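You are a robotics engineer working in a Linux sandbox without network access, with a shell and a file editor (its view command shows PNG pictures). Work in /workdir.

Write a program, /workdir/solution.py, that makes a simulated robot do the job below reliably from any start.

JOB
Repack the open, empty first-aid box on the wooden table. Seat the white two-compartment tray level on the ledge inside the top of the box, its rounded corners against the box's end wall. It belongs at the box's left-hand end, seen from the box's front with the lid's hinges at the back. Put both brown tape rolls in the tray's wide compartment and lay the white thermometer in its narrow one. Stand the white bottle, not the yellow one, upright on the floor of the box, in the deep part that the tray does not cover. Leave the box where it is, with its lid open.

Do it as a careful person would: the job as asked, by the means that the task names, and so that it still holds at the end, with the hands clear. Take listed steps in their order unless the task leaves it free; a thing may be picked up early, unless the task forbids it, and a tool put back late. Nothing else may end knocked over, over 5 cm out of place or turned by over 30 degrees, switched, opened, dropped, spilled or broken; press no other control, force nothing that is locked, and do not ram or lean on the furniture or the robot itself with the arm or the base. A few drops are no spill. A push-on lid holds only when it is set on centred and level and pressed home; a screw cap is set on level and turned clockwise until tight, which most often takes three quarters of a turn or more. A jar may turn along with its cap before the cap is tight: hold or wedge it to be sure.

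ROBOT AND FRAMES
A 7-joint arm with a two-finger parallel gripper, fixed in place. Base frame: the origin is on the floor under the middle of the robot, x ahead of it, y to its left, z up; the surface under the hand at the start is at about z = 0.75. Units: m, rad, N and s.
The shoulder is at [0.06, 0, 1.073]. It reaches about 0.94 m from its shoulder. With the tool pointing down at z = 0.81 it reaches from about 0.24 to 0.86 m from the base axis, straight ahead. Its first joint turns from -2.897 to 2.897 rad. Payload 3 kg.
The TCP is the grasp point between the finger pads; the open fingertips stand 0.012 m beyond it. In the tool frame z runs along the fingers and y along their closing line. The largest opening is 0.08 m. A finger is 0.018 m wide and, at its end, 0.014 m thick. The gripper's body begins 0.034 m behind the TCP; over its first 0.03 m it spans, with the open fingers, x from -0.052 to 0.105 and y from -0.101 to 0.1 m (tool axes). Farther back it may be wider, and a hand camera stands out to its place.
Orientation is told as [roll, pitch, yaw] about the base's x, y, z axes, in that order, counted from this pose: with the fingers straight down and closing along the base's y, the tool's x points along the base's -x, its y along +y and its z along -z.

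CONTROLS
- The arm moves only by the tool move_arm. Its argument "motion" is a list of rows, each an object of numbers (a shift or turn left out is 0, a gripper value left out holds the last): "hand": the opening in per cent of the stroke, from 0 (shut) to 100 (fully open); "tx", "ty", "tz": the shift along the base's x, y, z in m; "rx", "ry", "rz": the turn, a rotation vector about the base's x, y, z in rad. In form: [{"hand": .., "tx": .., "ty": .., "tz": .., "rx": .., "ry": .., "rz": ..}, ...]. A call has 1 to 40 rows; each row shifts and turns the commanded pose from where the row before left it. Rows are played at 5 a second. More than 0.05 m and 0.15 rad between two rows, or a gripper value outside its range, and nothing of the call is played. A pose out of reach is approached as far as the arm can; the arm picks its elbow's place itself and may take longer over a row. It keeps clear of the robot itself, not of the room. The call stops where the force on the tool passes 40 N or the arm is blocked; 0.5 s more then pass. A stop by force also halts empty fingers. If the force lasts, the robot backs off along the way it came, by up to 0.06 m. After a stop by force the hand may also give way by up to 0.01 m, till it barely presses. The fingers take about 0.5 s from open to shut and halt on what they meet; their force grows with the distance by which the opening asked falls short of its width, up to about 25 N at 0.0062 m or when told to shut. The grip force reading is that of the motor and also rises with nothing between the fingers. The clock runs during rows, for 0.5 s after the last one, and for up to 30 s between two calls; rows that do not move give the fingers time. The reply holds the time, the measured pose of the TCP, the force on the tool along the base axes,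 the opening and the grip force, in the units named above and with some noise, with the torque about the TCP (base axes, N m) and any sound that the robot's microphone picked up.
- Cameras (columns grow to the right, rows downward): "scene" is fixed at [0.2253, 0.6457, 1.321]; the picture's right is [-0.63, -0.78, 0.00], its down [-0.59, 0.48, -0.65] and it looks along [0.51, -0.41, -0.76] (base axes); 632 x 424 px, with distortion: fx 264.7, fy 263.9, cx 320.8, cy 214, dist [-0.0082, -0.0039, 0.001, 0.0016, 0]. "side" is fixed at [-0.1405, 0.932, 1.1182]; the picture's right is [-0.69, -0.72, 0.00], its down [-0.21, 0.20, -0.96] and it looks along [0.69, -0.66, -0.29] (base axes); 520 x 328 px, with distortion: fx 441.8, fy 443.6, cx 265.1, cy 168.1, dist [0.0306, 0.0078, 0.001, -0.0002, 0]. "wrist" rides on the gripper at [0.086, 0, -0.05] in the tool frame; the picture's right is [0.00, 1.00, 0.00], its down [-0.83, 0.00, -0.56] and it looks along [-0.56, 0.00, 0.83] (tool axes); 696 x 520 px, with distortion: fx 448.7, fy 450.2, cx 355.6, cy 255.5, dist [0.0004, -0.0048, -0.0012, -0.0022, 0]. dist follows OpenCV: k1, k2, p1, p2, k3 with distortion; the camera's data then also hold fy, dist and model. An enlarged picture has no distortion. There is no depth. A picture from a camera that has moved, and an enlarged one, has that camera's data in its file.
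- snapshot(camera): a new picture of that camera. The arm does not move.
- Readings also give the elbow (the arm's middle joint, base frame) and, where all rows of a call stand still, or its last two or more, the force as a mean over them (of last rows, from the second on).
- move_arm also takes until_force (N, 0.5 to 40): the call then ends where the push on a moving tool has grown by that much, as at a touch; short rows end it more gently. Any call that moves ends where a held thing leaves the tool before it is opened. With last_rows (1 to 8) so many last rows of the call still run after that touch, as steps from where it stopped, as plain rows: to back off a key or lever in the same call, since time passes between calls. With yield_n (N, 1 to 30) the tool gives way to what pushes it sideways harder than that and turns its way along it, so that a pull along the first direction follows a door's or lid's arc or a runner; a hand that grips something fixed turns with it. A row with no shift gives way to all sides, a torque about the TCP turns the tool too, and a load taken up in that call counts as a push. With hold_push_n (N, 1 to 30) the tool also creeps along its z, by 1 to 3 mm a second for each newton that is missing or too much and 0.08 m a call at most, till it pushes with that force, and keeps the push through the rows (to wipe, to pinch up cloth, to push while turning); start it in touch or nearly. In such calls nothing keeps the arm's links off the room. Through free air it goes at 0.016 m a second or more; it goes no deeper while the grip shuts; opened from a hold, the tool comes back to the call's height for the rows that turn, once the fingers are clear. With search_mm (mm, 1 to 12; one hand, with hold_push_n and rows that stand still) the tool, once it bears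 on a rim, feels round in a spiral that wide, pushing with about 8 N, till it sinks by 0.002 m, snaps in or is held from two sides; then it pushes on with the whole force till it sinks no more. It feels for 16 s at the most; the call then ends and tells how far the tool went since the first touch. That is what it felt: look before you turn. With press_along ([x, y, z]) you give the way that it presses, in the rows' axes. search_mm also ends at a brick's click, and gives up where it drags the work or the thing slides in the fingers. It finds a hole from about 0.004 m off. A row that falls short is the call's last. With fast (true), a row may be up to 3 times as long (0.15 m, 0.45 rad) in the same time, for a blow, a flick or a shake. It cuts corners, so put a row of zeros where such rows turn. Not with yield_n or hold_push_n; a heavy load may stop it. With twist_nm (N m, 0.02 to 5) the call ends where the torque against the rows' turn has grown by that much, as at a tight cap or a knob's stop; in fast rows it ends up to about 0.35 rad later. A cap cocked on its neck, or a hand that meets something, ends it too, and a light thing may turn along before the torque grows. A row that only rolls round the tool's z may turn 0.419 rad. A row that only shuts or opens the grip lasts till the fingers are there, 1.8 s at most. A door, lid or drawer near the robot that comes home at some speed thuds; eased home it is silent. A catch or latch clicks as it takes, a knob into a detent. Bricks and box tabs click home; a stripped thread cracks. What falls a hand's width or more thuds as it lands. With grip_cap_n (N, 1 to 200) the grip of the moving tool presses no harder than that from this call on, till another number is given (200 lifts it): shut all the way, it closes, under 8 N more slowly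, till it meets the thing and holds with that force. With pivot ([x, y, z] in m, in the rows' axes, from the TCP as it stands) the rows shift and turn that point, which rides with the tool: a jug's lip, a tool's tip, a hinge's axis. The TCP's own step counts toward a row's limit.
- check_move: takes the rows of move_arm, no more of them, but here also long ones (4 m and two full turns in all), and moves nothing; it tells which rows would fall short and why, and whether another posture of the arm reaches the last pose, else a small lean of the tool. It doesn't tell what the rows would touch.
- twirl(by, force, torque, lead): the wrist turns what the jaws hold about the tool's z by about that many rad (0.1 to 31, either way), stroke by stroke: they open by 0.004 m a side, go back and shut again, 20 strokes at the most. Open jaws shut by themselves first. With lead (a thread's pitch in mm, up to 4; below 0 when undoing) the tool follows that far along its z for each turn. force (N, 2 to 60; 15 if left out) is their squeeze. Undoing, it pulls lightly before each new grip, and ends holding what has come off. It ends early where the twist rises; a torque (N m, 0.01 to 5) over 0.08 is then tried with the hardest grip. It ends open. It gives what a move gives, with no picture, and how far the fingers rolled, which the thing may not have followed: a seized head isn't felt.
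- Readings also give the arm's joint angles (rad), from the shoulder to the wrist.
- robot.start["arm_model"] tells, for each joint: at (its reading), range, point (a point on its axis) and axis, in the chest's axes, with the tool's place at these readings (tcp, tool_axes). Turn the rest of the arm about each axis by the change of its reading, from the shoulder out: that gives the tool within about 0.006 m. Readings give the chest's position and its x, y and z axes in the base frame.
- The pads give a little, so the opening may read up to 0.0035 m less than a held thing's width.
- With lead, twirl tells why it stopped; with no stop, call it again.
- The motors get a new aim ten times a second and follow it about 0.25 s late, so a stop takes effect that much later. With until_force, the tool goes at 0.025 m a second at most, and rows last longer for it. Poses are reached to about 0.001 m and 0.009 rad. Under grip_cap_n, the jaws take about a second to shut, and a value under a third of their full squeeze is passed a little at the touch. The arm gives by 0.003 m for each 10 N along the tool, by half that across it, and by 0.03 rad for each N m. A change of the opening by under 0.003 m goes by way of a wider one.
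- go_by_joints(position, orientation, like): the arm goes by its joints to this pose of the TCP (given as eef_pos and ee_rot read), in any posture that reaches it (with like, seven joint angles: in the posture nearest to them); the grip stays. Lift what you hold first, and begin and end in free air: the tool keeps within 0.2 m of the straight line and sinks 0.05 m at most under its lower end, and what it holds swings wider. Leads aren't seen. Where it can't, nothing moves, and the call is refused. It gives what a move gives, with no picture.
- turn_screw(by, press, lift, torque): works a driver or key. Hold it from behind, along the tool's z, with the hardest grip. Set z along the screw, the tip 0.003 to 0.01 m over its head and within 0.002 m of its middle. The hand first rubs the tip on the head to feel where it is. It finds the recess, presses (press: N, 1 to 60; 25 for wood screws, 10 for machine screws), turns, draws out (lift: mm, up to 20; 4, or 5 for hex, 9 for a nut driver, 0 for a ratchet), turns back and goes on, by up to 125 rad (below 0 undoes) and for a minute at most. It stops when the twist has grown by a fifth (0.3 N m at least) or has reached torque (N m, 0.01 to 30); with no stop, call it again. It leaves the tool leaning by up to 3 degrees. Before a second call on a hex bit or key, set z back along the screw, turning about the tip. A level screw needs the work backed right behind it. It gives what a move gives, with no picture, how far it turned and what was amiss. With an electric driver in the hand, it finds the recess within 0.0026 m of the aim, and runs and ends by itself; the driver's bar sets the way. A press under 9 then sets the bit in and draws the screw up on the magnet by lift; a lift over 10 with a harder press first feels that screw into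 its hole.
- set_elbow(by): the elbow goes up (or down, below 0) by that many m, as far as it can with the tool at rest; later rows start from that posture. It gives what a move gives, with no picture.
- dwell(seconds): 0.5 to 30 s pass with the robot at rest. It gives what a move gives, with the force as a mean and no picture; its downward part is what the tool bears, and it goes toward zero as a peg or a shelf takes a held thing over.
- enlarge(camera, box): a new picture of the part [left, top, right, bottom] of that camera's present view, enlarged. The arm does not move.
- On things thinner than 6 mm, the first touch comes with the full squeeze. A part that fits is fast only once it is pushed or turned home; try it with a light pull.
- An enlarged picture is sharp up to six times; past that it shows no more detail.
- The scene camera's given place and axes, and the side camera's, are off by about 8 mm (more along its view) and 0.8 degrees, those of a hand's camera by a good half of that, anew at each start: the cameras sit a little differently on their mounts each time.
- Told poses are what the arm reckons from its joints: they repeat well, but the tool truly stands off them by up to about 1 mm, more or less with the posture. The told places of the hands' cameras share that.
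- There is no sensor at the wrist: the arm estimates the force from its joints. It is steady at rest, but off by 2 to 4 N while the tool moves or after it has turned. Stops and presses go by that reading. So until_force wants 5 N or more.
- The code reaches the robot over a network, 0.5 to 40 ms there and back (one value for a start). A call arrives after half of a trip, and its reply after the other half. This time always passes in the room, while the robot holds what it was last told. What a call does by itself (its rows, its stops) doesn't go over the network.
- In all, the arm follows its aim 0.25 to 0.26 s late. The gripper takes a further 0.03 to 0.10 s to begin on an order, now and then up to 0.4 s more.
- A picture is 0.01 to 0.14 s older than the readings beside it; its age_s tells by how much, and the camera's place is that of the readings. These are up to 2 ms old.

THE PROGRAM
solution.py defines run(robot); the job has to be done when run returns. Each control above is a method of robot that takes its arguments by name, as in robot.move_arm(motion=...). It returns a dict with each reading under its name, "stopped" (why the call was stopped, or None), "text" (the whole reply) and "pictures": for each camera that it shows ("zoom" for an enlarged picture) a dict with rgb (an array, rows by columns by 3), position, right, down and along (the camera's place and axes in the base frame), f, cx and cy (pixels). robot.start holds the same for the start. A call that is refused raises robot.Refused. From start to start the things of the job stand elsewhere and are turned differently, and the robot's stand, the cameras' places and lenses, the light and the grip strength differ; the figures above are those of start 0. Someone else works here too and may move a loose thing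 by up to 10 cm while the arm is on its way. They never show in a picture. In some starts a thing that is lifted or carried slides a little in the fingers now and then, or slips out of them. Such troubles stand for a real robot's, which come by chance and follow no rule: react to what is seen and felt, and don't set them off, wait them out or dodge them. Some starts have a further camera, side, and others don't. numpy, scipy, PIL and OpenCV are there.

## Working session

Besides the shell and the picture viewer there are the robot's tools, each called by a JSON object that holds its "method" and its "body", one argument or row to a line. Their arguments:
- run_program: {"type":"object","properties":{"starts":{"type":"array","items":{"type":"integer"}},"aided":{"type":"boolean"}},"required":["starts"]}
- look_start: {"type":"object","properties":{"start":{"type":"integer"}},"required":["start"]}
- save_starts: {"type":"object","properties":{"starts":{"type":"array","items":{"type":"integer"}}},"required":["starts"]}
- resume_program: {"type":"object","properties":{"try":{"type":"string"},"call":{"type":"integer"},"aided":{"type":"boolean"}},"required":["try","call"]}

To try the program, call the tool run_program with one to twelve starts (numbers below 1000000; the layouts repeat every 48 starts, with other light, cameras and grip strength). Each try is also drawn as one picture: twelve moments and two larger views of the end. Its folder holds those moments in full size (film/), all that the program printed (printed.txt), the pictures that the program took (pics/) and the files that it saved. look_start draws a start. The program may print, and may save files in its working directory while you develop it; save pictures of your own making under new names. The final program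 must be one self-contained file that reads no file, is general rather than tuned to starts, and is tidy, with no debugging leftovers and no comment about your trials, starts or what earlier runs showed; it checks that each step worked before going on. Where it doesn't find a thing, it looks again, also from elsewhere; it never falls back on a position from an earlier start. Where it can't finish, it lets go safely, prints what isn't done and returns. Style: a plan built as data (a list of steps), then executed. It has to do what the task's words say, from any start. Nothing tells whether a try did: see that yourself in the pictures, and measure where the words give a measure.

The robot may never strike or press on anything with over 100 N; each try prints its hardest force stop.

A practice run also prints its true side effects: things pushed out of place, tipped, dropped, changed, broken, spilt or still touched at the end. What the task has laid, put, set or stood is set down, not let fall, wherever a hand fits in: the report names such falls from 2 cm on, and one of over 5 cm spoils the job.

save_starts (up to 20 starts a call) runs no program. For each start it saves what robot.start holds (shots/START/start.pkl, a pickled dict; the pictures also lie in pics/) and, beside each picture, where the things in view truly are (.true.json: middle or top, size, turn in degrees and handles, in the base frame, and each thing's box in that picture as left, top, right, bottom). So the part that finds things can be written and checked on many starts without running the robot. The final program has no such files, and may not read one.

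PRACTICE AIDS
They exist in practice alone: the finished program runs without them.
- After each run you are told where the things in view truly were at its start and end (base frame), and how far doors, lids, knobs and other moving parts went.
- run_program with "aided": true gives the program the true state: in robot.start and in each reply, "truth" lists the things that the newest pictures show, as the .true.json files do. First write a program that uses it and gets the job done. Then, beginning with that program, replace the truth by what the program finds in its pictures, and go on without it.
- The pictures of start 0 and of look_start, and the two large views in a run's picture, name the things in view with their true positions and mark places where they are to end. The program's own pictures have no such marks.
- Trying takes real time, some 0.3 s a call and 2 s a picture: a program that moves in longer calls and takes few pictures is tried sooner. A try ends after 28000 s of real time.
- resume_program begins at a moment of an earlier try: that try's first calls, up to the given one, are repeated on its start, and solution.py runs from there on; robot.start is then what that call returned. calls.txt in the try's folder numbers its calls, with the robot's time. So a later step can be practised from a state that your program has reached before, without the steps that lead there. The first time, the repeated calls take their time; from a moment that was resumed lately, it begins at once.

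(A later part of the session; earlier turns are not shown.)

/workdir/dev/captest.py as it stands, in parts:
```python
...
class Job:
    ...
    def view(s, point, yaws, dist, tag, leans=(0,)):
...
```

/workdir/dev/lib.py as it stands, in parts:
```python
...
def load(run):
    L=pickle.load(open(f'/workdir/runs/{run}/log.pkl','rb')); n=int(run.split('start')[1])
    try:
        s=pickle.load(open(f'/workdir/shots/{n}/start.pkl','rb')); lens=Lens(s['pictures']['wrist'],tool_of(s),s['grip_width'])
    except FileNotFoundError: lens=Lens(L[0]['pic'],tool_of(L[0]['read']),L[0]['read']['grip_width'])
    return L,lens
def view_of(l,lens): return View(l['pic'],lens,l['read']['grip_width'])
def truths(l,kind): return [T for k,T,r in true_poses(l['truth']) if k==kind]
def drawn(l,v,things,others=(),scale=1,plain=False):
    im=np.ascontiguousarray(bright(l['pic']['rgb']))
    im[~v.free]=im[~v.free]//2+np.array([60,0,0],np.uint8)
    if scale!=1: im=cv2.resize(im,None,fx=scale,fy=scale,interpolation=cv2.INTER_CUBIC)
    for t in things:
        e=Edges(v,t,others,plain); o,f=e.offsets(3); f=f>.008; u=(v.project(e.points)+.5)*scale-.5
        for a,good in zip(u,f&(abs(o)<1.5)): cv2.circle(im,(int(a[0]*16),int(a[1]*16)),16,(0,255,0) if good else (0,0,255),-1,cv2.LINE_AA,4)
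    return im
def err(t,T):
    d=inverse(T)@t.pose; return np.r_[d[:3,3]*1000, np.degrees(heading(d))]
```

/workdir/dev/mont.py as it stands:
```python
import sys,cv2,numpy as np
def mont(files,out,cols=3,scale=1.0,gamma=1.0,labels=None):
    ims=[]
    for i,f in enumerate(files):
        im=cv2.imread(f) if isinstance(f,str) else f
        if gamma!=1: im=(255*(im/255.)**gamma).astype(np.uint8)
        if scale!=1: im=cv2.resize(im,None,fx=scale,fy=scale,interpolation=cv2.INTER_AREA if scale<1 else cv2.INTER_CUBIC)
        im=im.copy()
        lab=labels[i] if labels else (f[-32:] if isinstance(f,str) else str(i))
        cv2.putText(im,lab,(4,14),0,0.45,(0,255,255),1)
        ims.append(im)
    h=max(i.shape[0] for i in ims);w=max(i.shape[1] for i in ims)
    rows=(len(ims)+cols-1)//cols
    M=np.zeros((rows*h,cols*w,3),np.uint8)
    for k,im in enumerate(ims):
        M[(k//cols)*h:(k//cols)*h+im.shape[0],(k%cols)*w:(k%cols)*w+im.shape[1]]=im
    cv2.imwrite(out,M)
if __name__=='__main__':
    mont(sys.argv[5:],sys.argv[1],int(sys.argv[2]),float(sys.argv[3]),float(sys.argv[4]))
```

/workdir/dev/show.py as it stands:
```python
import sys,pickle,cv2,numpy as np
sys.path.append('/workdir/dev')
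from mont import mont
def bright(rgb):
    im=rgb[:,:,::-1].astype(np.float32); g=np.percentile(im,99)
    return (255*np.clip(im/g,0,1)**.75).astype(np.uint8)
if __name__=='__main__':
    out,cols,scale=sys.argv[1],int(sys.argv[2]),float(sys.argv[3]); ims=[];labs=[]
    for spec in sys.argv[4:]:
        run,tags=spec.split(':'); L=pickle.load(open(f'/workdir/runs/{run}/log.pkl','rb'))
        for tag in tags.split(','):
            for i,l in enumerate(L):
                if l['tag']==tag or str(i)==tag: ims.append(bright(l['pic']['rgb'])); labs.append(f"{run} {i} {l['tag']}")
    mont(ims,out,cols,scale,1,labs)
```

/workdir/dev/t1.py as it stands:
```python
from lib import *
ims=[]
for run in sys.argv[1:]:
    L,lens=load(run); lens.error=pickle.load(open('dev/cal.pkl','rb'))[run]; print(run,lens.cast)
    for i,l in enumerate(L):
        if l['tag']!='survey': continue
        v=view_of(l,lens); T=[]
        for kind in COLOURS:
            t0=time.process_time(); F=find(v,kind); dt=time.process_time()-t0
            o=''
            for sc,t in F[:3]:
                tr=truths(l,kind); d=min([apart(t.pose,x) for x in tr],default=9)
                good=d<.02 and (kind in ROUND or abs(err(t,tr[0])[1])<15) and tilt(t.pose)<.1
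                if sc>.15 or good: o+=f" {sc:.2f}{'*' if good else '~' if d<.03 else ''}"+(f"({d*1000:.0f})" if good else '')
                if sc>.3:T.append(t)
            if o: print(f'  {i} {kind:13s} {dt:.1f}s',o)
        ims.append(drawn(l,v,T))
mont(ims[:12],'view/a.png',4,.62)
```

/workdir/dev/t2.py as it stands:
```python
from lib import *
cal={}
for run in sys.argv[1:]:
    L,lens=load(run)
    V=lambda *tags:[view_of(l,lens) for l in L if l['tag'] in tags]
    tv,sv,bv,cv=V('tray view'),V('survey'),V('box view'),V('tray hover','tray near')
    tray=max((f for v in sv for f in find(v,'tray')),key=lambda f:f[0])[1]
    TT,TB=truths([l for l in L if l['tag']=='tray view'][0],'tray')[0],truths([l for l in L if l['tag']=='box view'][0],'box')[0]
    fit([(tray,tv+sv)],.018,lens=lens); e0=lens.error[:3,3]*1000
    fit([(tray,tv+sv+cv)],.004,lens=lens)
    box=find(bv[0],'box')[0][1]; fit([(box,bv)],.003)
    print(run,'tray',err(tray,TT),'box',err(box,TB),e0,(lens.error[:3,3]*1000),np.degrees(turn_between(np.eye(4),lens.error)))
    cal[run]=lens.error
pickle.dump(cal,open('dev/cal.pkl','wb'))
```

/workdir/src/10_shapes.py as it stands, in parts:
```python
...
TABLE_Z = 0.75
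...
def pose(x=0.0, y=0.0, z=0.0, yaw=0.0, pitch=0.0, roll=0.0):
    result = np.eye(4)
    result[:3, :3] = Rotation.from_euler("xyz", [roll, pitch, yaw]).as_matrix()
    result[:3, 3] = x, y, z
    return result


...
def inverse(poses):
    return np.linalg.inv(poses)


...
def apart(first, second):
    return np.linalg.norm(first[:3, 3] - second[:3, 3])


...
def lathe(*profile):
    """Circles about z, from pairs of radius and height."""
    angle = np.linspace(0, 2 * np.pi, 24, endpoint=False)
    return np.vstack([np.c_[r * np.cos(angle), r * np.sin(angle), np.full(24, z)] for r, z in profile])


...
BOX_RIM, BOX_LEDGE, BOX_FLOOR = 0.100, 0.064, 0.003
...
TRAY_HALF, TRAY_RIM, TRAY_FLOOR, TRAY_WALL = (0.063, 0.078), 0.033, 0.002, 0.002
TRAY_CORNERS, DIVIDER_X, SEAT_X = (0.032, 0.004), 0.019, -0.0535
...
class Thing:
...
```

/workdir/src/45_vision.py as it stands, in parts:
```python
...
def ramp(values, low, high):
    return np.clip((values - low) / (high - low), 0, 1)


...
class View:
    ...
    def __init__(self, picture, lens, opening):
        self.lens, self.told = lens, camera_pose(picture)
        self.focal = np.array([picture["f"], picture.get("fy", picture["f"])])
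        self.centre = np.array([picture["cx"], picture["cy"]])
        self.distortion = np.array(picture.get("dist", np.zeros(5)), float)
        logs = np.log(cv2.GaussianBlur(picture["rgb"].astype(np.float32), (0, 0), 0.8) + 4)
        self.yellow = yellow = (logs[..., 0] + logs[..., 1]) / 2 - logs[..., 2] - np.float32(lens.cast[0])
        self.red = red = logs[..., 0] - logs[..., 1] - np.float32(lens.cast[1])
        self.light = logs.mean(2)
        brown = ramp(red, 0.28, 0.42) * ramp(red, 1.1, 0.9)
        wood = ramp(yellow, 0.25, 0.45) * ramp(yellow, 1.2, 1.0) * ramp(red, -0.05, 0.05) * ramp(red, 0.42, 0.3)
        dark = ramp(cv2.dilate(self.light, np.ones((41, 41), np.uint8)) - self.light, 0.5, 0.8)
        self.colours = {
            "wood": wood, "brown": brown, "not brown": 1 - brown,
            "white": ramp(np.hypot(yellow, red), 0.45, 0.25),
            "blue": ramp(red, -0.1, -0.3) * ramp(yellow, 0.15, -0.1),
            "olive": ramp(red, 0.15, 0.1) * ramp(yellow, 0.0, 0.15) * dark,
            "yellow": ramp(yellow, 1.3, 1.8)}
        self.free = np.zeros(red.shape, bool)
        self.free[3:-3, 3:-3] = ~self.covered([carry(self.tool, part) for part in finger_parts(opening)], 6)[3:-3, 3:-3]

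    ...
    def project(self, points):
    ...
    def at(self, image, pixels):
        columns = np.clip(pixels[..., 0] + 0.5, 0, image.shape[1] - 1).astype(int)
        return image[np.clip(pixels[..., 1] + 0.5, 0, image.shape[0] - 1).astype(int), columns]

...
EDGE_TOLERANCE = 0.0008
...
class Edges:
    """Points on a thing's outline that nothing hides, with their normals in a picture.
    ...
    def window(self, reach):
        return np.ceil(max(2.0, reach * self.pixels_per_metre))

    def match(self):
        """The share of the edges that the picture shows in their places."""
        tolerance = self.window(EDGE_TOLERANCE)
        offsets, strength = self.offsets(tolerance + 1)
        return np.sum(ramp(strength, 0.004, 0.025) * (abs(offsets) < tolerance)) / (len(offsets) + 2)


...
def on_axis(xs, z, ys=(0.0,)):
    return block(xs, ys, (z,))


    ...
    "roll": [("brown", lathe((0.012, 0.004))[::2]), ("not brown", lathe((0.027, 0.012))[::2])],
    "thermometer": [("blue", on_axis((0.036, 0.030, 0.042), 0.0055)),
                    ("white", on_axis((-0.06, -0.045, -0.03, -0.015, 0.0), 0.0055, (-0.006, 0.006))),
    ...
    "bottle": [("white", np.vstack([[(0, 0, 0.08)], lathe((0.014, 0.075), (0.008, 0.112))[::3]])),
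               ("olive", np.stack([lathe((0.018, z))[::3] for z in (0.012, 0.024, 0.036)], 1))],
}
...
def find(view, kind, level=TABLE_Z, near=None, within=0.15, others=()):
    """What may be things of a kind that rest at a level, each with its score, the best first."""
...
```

View /workdir/view/a.png

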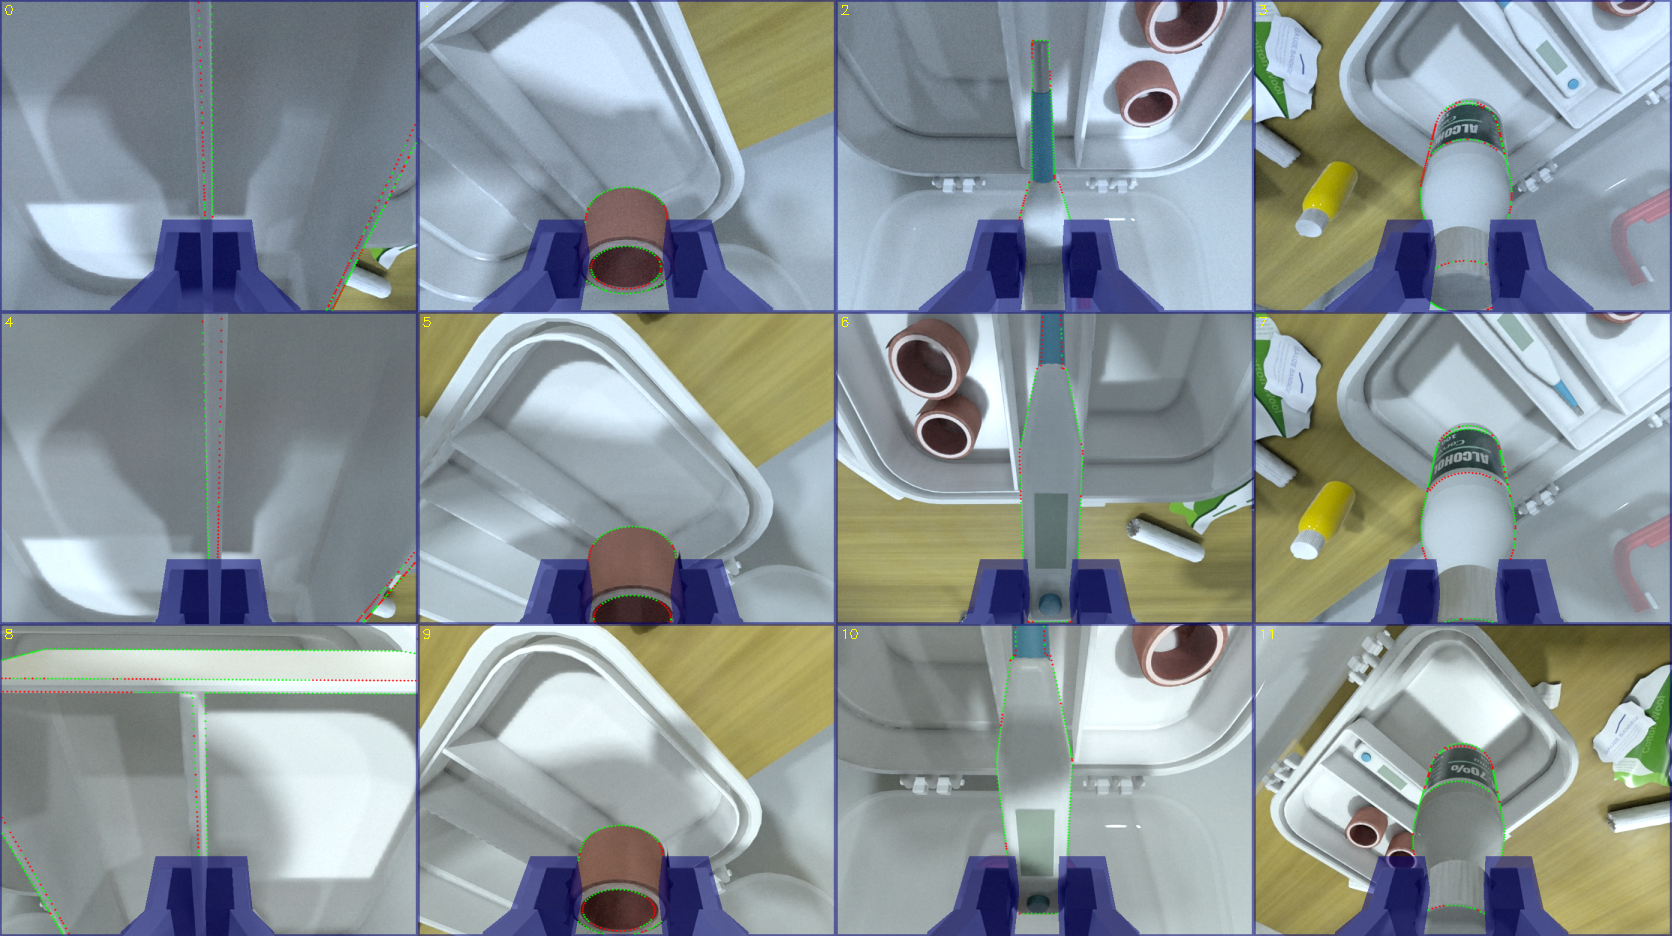

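```bash
cd /workdir && sed -i 's/    fit(\[(tray,tv+sv+cv)\],.004,lens=lens)//' dev/t2.py && python3 dev/t2.py 007_start0 008_start{1,3,4,5,6,7,13,15} >/dev/null; cat > dev/t7.py <<'PYEOF'
from lib import *
cal=pickle.load(open('dev/cal.pkl','rb')); rng=np.random.default_rng(0)
ims=[]
FREE=np.array([.01,.01,.005,.05,.05,.1])
for run in cal:
    L,lens=load(run); lens.error=cal[run]; print(run)
    for l in L:
        if l['tag'] not in('check tray','check bottle'): continue
        v=view_of(l,lens); TB,TT=truths(l,'box')[0],truths(l,'tray')[0]
        box=Thing('box',TB@pose(*rng.normal(size=2)*.0015,0,rng.normal()*.005)); fit([(box,[v])],.005); e1=err(box,TB); m1=Edges(v,box).match()
        fit([(box,[v])],.002,plain=True)
        tray=Thing('tray',box.pose@pose(SEAT_X,0,BOX_LEDGE)); fit([(tray,[v])],.003,[box],True)
        e=Edges(v,tray,[box],True)
        bad=[]
        for P in (pose(.01),pose(z=.012,roll=.15),pose(z=.036),pose(x=.107,yaw=np.pi)):
            w=Thing('tray',tray.pose@P); fit([(w,[v])],.002,[box],True); bad.append(Edges(v,w,[box],True).match())
        print('  box',e1,round(m1,2),err(box,TB),round(Edges(v,box,plain=True).match(),2),'tray',err(tray,TT),round(e.match(),2),len(e.points),'wrong',np.array(bad),'x',round((inverse(box.pose)@tray.pose)[0,3]*1000,1),round((inverse(TB)@TT)[0,3]*1000,1))
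        T=[box,tray]
        if l['tag']=='check bottle':
            for kind,level in(('roll',tray.pose[2,3]+TRAY_FLOOR),('thermometer',tray.pose[2,3]+TRAY_FLOOR),('bottle',TABLE_Z+BOX_FLOOR)):
                t0=time.process_time(); F=find(v,kind,level,box.middle,.12,[box,tray]); tr=truths(l,kind)
                print('     ',kind,[(round(float(s),2),int(1000*min([apart(t.pose,x) for x in tr],default=9))) for s,t in F[:5]],round(time.process_time()-t0,1))
                T+=[t for s,t in F[:2 if kind=='roll' else 1]]
            ims.append(drawn(l,v,T,[box,tray],plain=True))
mont(ims[:6],'view/a.png',3,.85)
PYEOF
python3 dev/t7.py
```

```text
007_start0
  box [-0.11  0.88  0.    0.01] 0.57 [1.   1.01 0.   0.05] 0.75 tray [-0.65  1.2  -0.5   0.08] 0.83 578 wrong [0.38 0.53 0.36 0.15] x -54.7 -53.0
  box [-0.13  0.87  0.    0.02] 0.51 [0.95 1.04 0.   0.06] 0.71 tray [-0.12  1.51 -0.5   0.07] 0.86 580 wrong [0.39 0.53 0.36 0.23] x -54.1 -53.0
      roll [(0.85, 3), (0.58, 3), (0.37, 23), (0.25, 18), (0.23, 20)] 0.2
      thermometer [(0.72, 2), (0.49, 74), (0.38, 89), (0.0, 24)] 0.1
      bottle [(0.11, 187), (0.11, 266), (0.1, 239), (0.1, 272), (0.09, 103)] 0.6
008_start1
  box [ 2.03  0.29  0.   -0.04] 0.25 [ 2.31  0.22  0.   -0.31] 0.47 tray [ 0.72  0.06 -0.5   0.01] 0.84 613 wrong [0.39 0.55 0.28 0.2 ] x -54.6 -53.0
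  box [ 0.06  0.67  0.   -0.61] 0.23 [ 0.58  0.35  0.   -0.31] 0.52 tray [ 0.59 -0.   -0.5  -0.05] 0.85 614 wrong [0.37 0.54 0.29 0.26] x -53.0 -53.0
      roll [(0.81, 1), (0.61, 1), (0.33, 18), (0.26, 16), (0.22, 20)] 0.1
      thermometer [(0.48, 1), (0.46, 90), (0.3, 68), (0.19, 20)] 0.1
      bottle [(0.14, 166), (0.14, 166), (0.09, 87), (0.07, 168), (0.05, 77)] 0.6
008_start3
  box [-2.26  0.37  0.    0.57] 0.42 [-2.    0.58  0.    0.59] 0.6 tray [-1.76 -0.02 -0.5   0.02] 0.81 595 wrong [0.46 0.51 0.31 0.26] x -50.8 -51.0
  box [-1.98  0.    0.    0.57] 0.52 [-0.67 -0.05  0.    0.53] 0.66 tray [-2.05 -0.67 -0.5  -0.11] 0.82 439 wrong [0.56 0.63 0.37 0.32] x -52.4 -51.0
      roll [(0.69, 3), (0.61, 2), (0.38, 17), (0.25, 18), (0.23, 16)] 0.1
      thermometer [(0.39, 16), (0.29, 14), (0.19, 32), (0.19, 62)] 0.1
      bottle [(0.6, 193), (0.56, 201), (0.56, 190), (0.47, 205), (0.44, 217)] 0.3
008_start4
  box [-1.38  0.25  0.   -0.11] 0.42 [-0.11  0.43  0.   -0.11] 0.56 tray [ 0.19  0.42 -0.5  -0.09] 0.84 606 wrong [0.36 0.58 0.24 0.16] x -52.7 -53.0
  box [-0.87  0.16  0.   -0.26] 0.37 [ 0.45  0.13  0.   -0.2 ] 0.66 tray [ 0.18  0.16 -0.5   0.27] 0.81 446 wrong [0.48 0.51 0.3  0.28] x -53.3 -53.0
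      roll [(0.52, 1), (0.4, 1), (0.26, 20), (0.25, 20), (0.23, 19)] 0.1
      thermometer [(0.38, 10), (0.24, 16), (0.2, 61), (0.13, 82)] 0.1
      bottle [(0.17, 305), (0.14, 295), (0.14, 156), (0.07, 205), (0.04, 303)] 0.3
008_start5
  box [-2.97 -0.41  0.   -0.16] 0.46 [-2.45 -0.37  0.   -0.16] 0.67 tray [-1.46 -0.3  -0.5   0.26] 0.8 602 wrong [0.36 0.48 0.27 0.17] x -52.0 -53.0
  box [-2.7  -0.19  0.   -0.19] 0.47 [-2.23 -0.09  0.   -0.18] 0.61 tray [-1.13  0.57 -0.5   0.33] 0.84 601 wrong [0.38 0.54 0.37 0.25] x -51.9 -53.0
      roll [(0.62, 2), (0.5, 2), (0.32, 17), (0.26, 16), (0.26, 16)] 0.1
      thermometer [(0.68, 2), (0.51, 91), (0.42, 74), (0.25, 18)] 0.1
      bottle [(0.18, 248), (0.15, 151), (0.11, 238), (0.1, 117), (0.09, 233)] 0.6
008_start6
  box [-0.15  0.98  0.    0.44] 0.42 [-0.61  1.2   0.    0.45] 0.53 tray [ 2.15 -0.43 -0.5  -0.98] 0.67 596 wrong [0.37 0.37 0.23 0.14] x -51.2 -54.0
  box [0.2  0.21 0.   0.25] 0.37 [-0.24  0.47  0.    0.27] 0.53 tray [ 1.47 -0.4  -0.5   0.05] 0.74 593 wrong [0.36 0.46 0.34 0.28] x -51.3 -53.0
      roll [(0.79, 2), (0.6, 2), (0.29, 17), (0.29, 25), (0.21, 19)] 0.1
      thermometer [(0.77, 6), (0.29, 75), (0.27, 70), (0.0, 26)] 0.1
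      bottle [(0.27, 249), (0.13, 229), (0.08, 135), (0.08, 180), (0.05, 90)] 0.6
008_start7
  box [-1.69  0.25  0.   -0.32] 0.43 [-1.62  0.37  0.   -0.32] 0.66 tray [-0.34  0.32 -0.5  -0.11] 0.82 595 wrong [0.4  0.52 0.23 0.15] x -52.7 -54.0
  box [-1.66  0.28  0.   -0.34] 0.43 [-1.62  0.37  0.   -0.31] 0.64 tray [-0.36  0.27 -0.5  -0.27] 0.85 599 wrong [0.41 0.48 0.26 0.27] x -52.7 -54.0
      roll [(0.72, 2), (0.56, 2), (0.36, 16), (0.32, 16), (0.25, 22)] 0.1
      thermometer [(0.74, 5), (0.5, 70), (0.28, 33), (0.15, 20)] 0.1
      bottle [(0.17, 239), (0.14, 194), (0.1, 291), (0.09, 170), (0.08, 166)] 0.5
008_start13
008_start15
  box [ 0.15  0.06  0.   -0.65] 0.26 [ 0.63 -0.21  0.   -0.32] 0.52 tray [ 0.63  0.06 -0.5  -0.1 ] 0.8 628 wrong [0.39 0.42 0.27 0.18] x -53.0 -53.0
  box [ 0.33  0.47  0.   -0.89] 0.24 [ 0.47 -0.01  0.   -0.43] 0.55 tray [ 0.93 -0.22 -0.5  -0.55] 0.83 636 wrong [0.41 0.51 0.29 0.22] x -52.5 -53.0
      roll [(0.62, 1), (0.55, 1), (0.33, 16), (0.31, 16), (0.2, 16)] 0.1
      thermometer [(0.77, 1), (0.48, 78), (0.4, 77), (0.15, 21)] 0.1
      bottle [(0.2, 433), (0.15, 421), (0.14, 429), (0.1, 502), (0.07, 402)] 0.5
```

View /workdir/view/a.png

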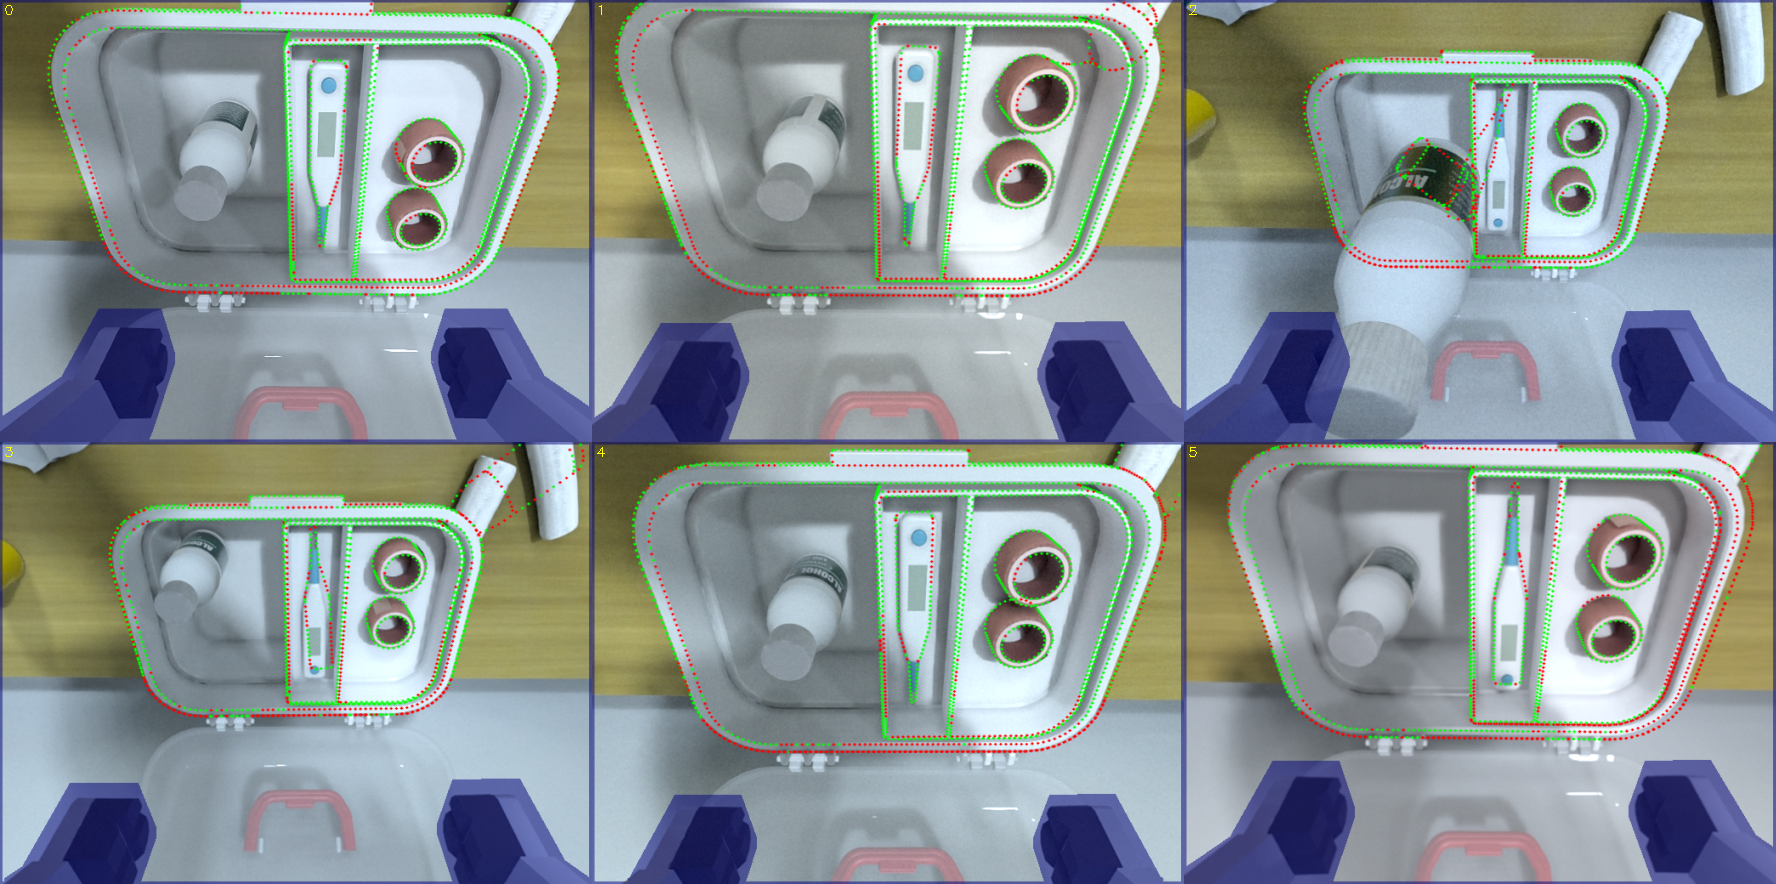

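```bash
cd /workdir && python3 - <<'PYEOF'
s=open('src/45_vision.py').read()
def rep(a,b):
    global s
    assert s.count(a)==1,(a,s.count(a))
    s=s.replace(a,b)
rep('''"olive": ramp(red, 0.15, 0.1) * ramp(yellow, 0.0, 0.15) * dark,''','''"label": ramp(red, 0.15, 0.1) * ramp(0.3 * yellow - red, 0.01, 0.05) * dark,''')
rep('''("olive", np.stack([lathe((0.018, z))[::3] for z in (0.012, 0.024, 0.036)], 1))],''','''("label", np.stack([lathe((0.018, z))[::3] for z in (0.012, 0.024, 0.036)], 1))],''')
rep('''[("blue", on_axis((0.036, 0.030, 0.042), 0.0055)),''','''[("blue", np.vstack([on_axis((0.038, 0.029, 0.034, 0.043, 0.048), 0.0055), on_axis((-0.052,), 0.011)])),''')
rep('''        """The share of the edges that the picture shows in their places."""
        tolerance = self.window(EDGE_TOLERANCE)
        offsets, strength = self.offsets(tolerance + 1)
        return np.sum(ramp(strength, 0.004, 0.025) * (abs(offsets) < tolerance)) / (len(offsets) + 2)
''','''        """The share of the edges that show in their places; a miss counts less where no wood is behind."""
        tolerance = self.window(EDGE_TOLERANCE)
        offsets, strength = self.offsets(tolerance + 1)
        found = ramp(strength, 0.004, 0.025) * (abs(offsets) < tolerance)
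        behind = self.view.at(self.view.colours["wood"], self.view.project(self.points) + 3 * tolerance * self.normals)
        missed = (1 - found) * (1.0 if self.plain else 0.4 + 0.6 * behind)
        return found.sum() / (found.sum() + missed.sum() + 2)
''')
open('src/45_vision.py','w').write(s)
PYEOF
python3 dev/t7.py | grep "^0\|thermo\|bottle"; python3 dev/t1.py 007_start0 008_start{4,6,13,15} | awk '{k=$2; $3=""; printf "%s |", $0} /start/{print ""}' | sed 's/  */ /g'
```

```text
007_start0
      thermometer [(0.77, 2), (0.29, 83), (0.24, 78), (0.21, 25)] 0.1
      bottle [(0.21, 1), (0.11, 42), (0.11, 36), (0.09, 104), (0.06, 42)] 0.5
008_start1
      thermometer [(0.54, 1), (0.33, 78), (0.29, 71), (0.0, 28)] 0.1
      bottle [(0.2, 0), (0.14, 42), (0.14, 34), (0.1, 27), (0.09, 34)] 0.5
008_start3
      thermometer [(0.52, 8), (0.21, 21), (0.2, 28), (0.19, 68)] 0.1
      bottle [(0.66, 191), (0.61, 189), (0.56, 190), (0.48, 204), (0.45, 218)] 0.3
008_start4
      thermometer [(0.59, 5), (0.19, 32), (0.13, 23), (0.0, 21)] 0.1
      bottle [(0.33, 0), (0.32, 44), (0.21, 29), (0.18, 47), (0.09, 38)] 0.3
008_start5
      thermometer [(0.52, 3), (0.32, 13), (0.3, 90), (0.18, 67)] 0.1
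      bottle [(0.3, 1), (0.25, 1), (0.17, 35), (0.15, 44), (0.14, 21)] 0.5
008_start6
      thermometer [(0.89, 2), (0.37, 72), (0.24, 69), (0.0, 38)] 0.1
      bottle [(0.18, 1), (0.18, 1), (0.1, 46), (0.1, 126), (0.07, 27)] 0.5
008_start7
      thermometer [(0.73, 4), (0.39, 69), (0.24, 62), (0.0, 40)] 0.1
      bottle [(0.28, 0), (0.18, 40), (0.16, 26), (0.15, 43), (0.12, 24)] 0.6
008_start13
008_start15
      thermometer [(0.84, 1), (0.39, 79), (0.31, 77), (0.0, 34)] 0.1
      bottle [(0.2, 433), (0.15, 493), (0.12, 576), (0.1, 502), (0.09, 399)] 0.5
007_start0 [-0.12 |
0 tray 0.71*(1) 0.45*(2) 0.33 |0 thermometer 0.34 0.30 0.25 |0 bottle 0.30 0.23 0.21 |1 box 0.57*(0) 0.24 |1 tray 0.98*(1) 0.98*(1) 0.55*(2) |1 roll 0.67*(4) 0.46~ 0.46~ |1 thermometer 0.89*(1) 0.17~ |1 bottle 0.58*(1) 0.28 0.19 |2 box 0.30 0.24 |2 tray 0.69*(1) 0.40*(1) 0.17 |2 roll 0.73*(4) 0.72*(3) 0.51~ |2 thermometer 0.91*(1) 0.91*(1) 0.29~ |2 bottle 0.58*(1) 0.20 |3 box 0.18 0.16 |3 tray 0.25 0.19 |3 roll 0.69*(2) 0.50~ 0.50~ |3 bottle 0.21 0.19 0.17 |008_start4 [-0.16 |
0 tray 0.63*(1) 0.32 0.30 |0 thermometer 0.32 0.30 0.26 |0 bottle 0.30 0.21 0.21 |1 box 0.50*(3) 0.18 |1 tray 0.98*(1) 0.52*(1) 0.23 |1 roll 0.66*(4) 0.64*(3) 0.59*(5) |1 thermometer 0.36 0.30 0.16 |1 bottle 0.69*(1) 0.32~ 0.31 |2 tray 0.69*(2) 0.69*(2) 0.43*(2) |2 roll 0.73*(3) 0.64*(3) 0.62*(4) |2 thermometer 0.72*(1) 0.26*(19) |2 bottle 0.55*(1) 0.26 0.24 |3 thermometer 0.73*(2) 0.23*(18) |008_start6 [-0.11 |
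0 box 0.59*(2) 0.20 |0 tray 0.32 0.30 0.17 |0 thermometer 0.30 0.30 0.29 |0 bottle 0.30 0.21 0.17 |1 tray 0.95*(2) 0.54*(2) 0.53*(2) |1 roll 0.60*(1) 0.57*(2) 0.57*(3) |1 thermometer 0.65*(3) |1 bottle 0.75*(3) 0.75*(3) 0.35 |2 box 0.29 |2 tray 0.68*(2) 0.36*(2) 0.23*(20) |2 roll 0.59*(2) 0.38~ 0.35~ |2 thermometer 0.37*(2) |2 bottle 0.76*(2) 0.76*(2) 0.40 |3 box 0.16 |3 tray 0.23 0.17 |3 roll 0.17~ |3 bottle 0.18 |008_start13 [-0.16 |
0 box 0.15 |0 tray 0.42 0.38 0.24 |0 thermometer 0.42 0.36 0.34 |0 bottle 0.65*(1) 0.35 0.22 |1 box 0.59*(0) |1 tray 0.97*(1) 0.62*(1) 0.24 |1 roll 0.72*(1) 0.42~ 0.41~ |1 thermometer 0.23 0.21 0.17 |1 bottle 0.65*(1) 0.24 0.23 |2 tray 0.67*(1) 0.44*(2) 0.37~ |2 roll 0.72*(1) 0.47*(4) 0.40~ |2 thermometer 0.94*(2) |2 bottle 0.26 0.15 |3 roll 0.57*(3) 0.55*(2) 0.40~ |3 thermometer 0.95*(2) 0.23~ |008_start15 [-0.11 |
0 box 0.72*(2) 0.43 |0 tray 0.71*(1) 0.44*(2) 0.33 |0 thermometer 0.31 0.31 0.23 |0 bottle 0.23 0.22 0.19 |1 box 0.64*(2) 0.64*(2) 0.17 |1 tray 0.98*(1) 0.51*(2) 0.20 |1 roll 0.75*(1) 0.66*(3) 0.51~ |1 thermometer 0.95*(1) 0.95*(1) 0.25~ |1 bottle 0.23 0.19 |2 tray 0.70*(1) 0.42*(1) |2 roll 0.65*(1) 0.59*(3) 0.52*(4) |2 thermometer 0.95*(1) 0.95*(1) 0.32~ |2 bottle 0.21 0.15 |3 box 0.17 |3 tray 0.16 |3 roll 0.72*(1) 0.34~ 0.31~ |3 bottle 0.23 0.21 |
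```

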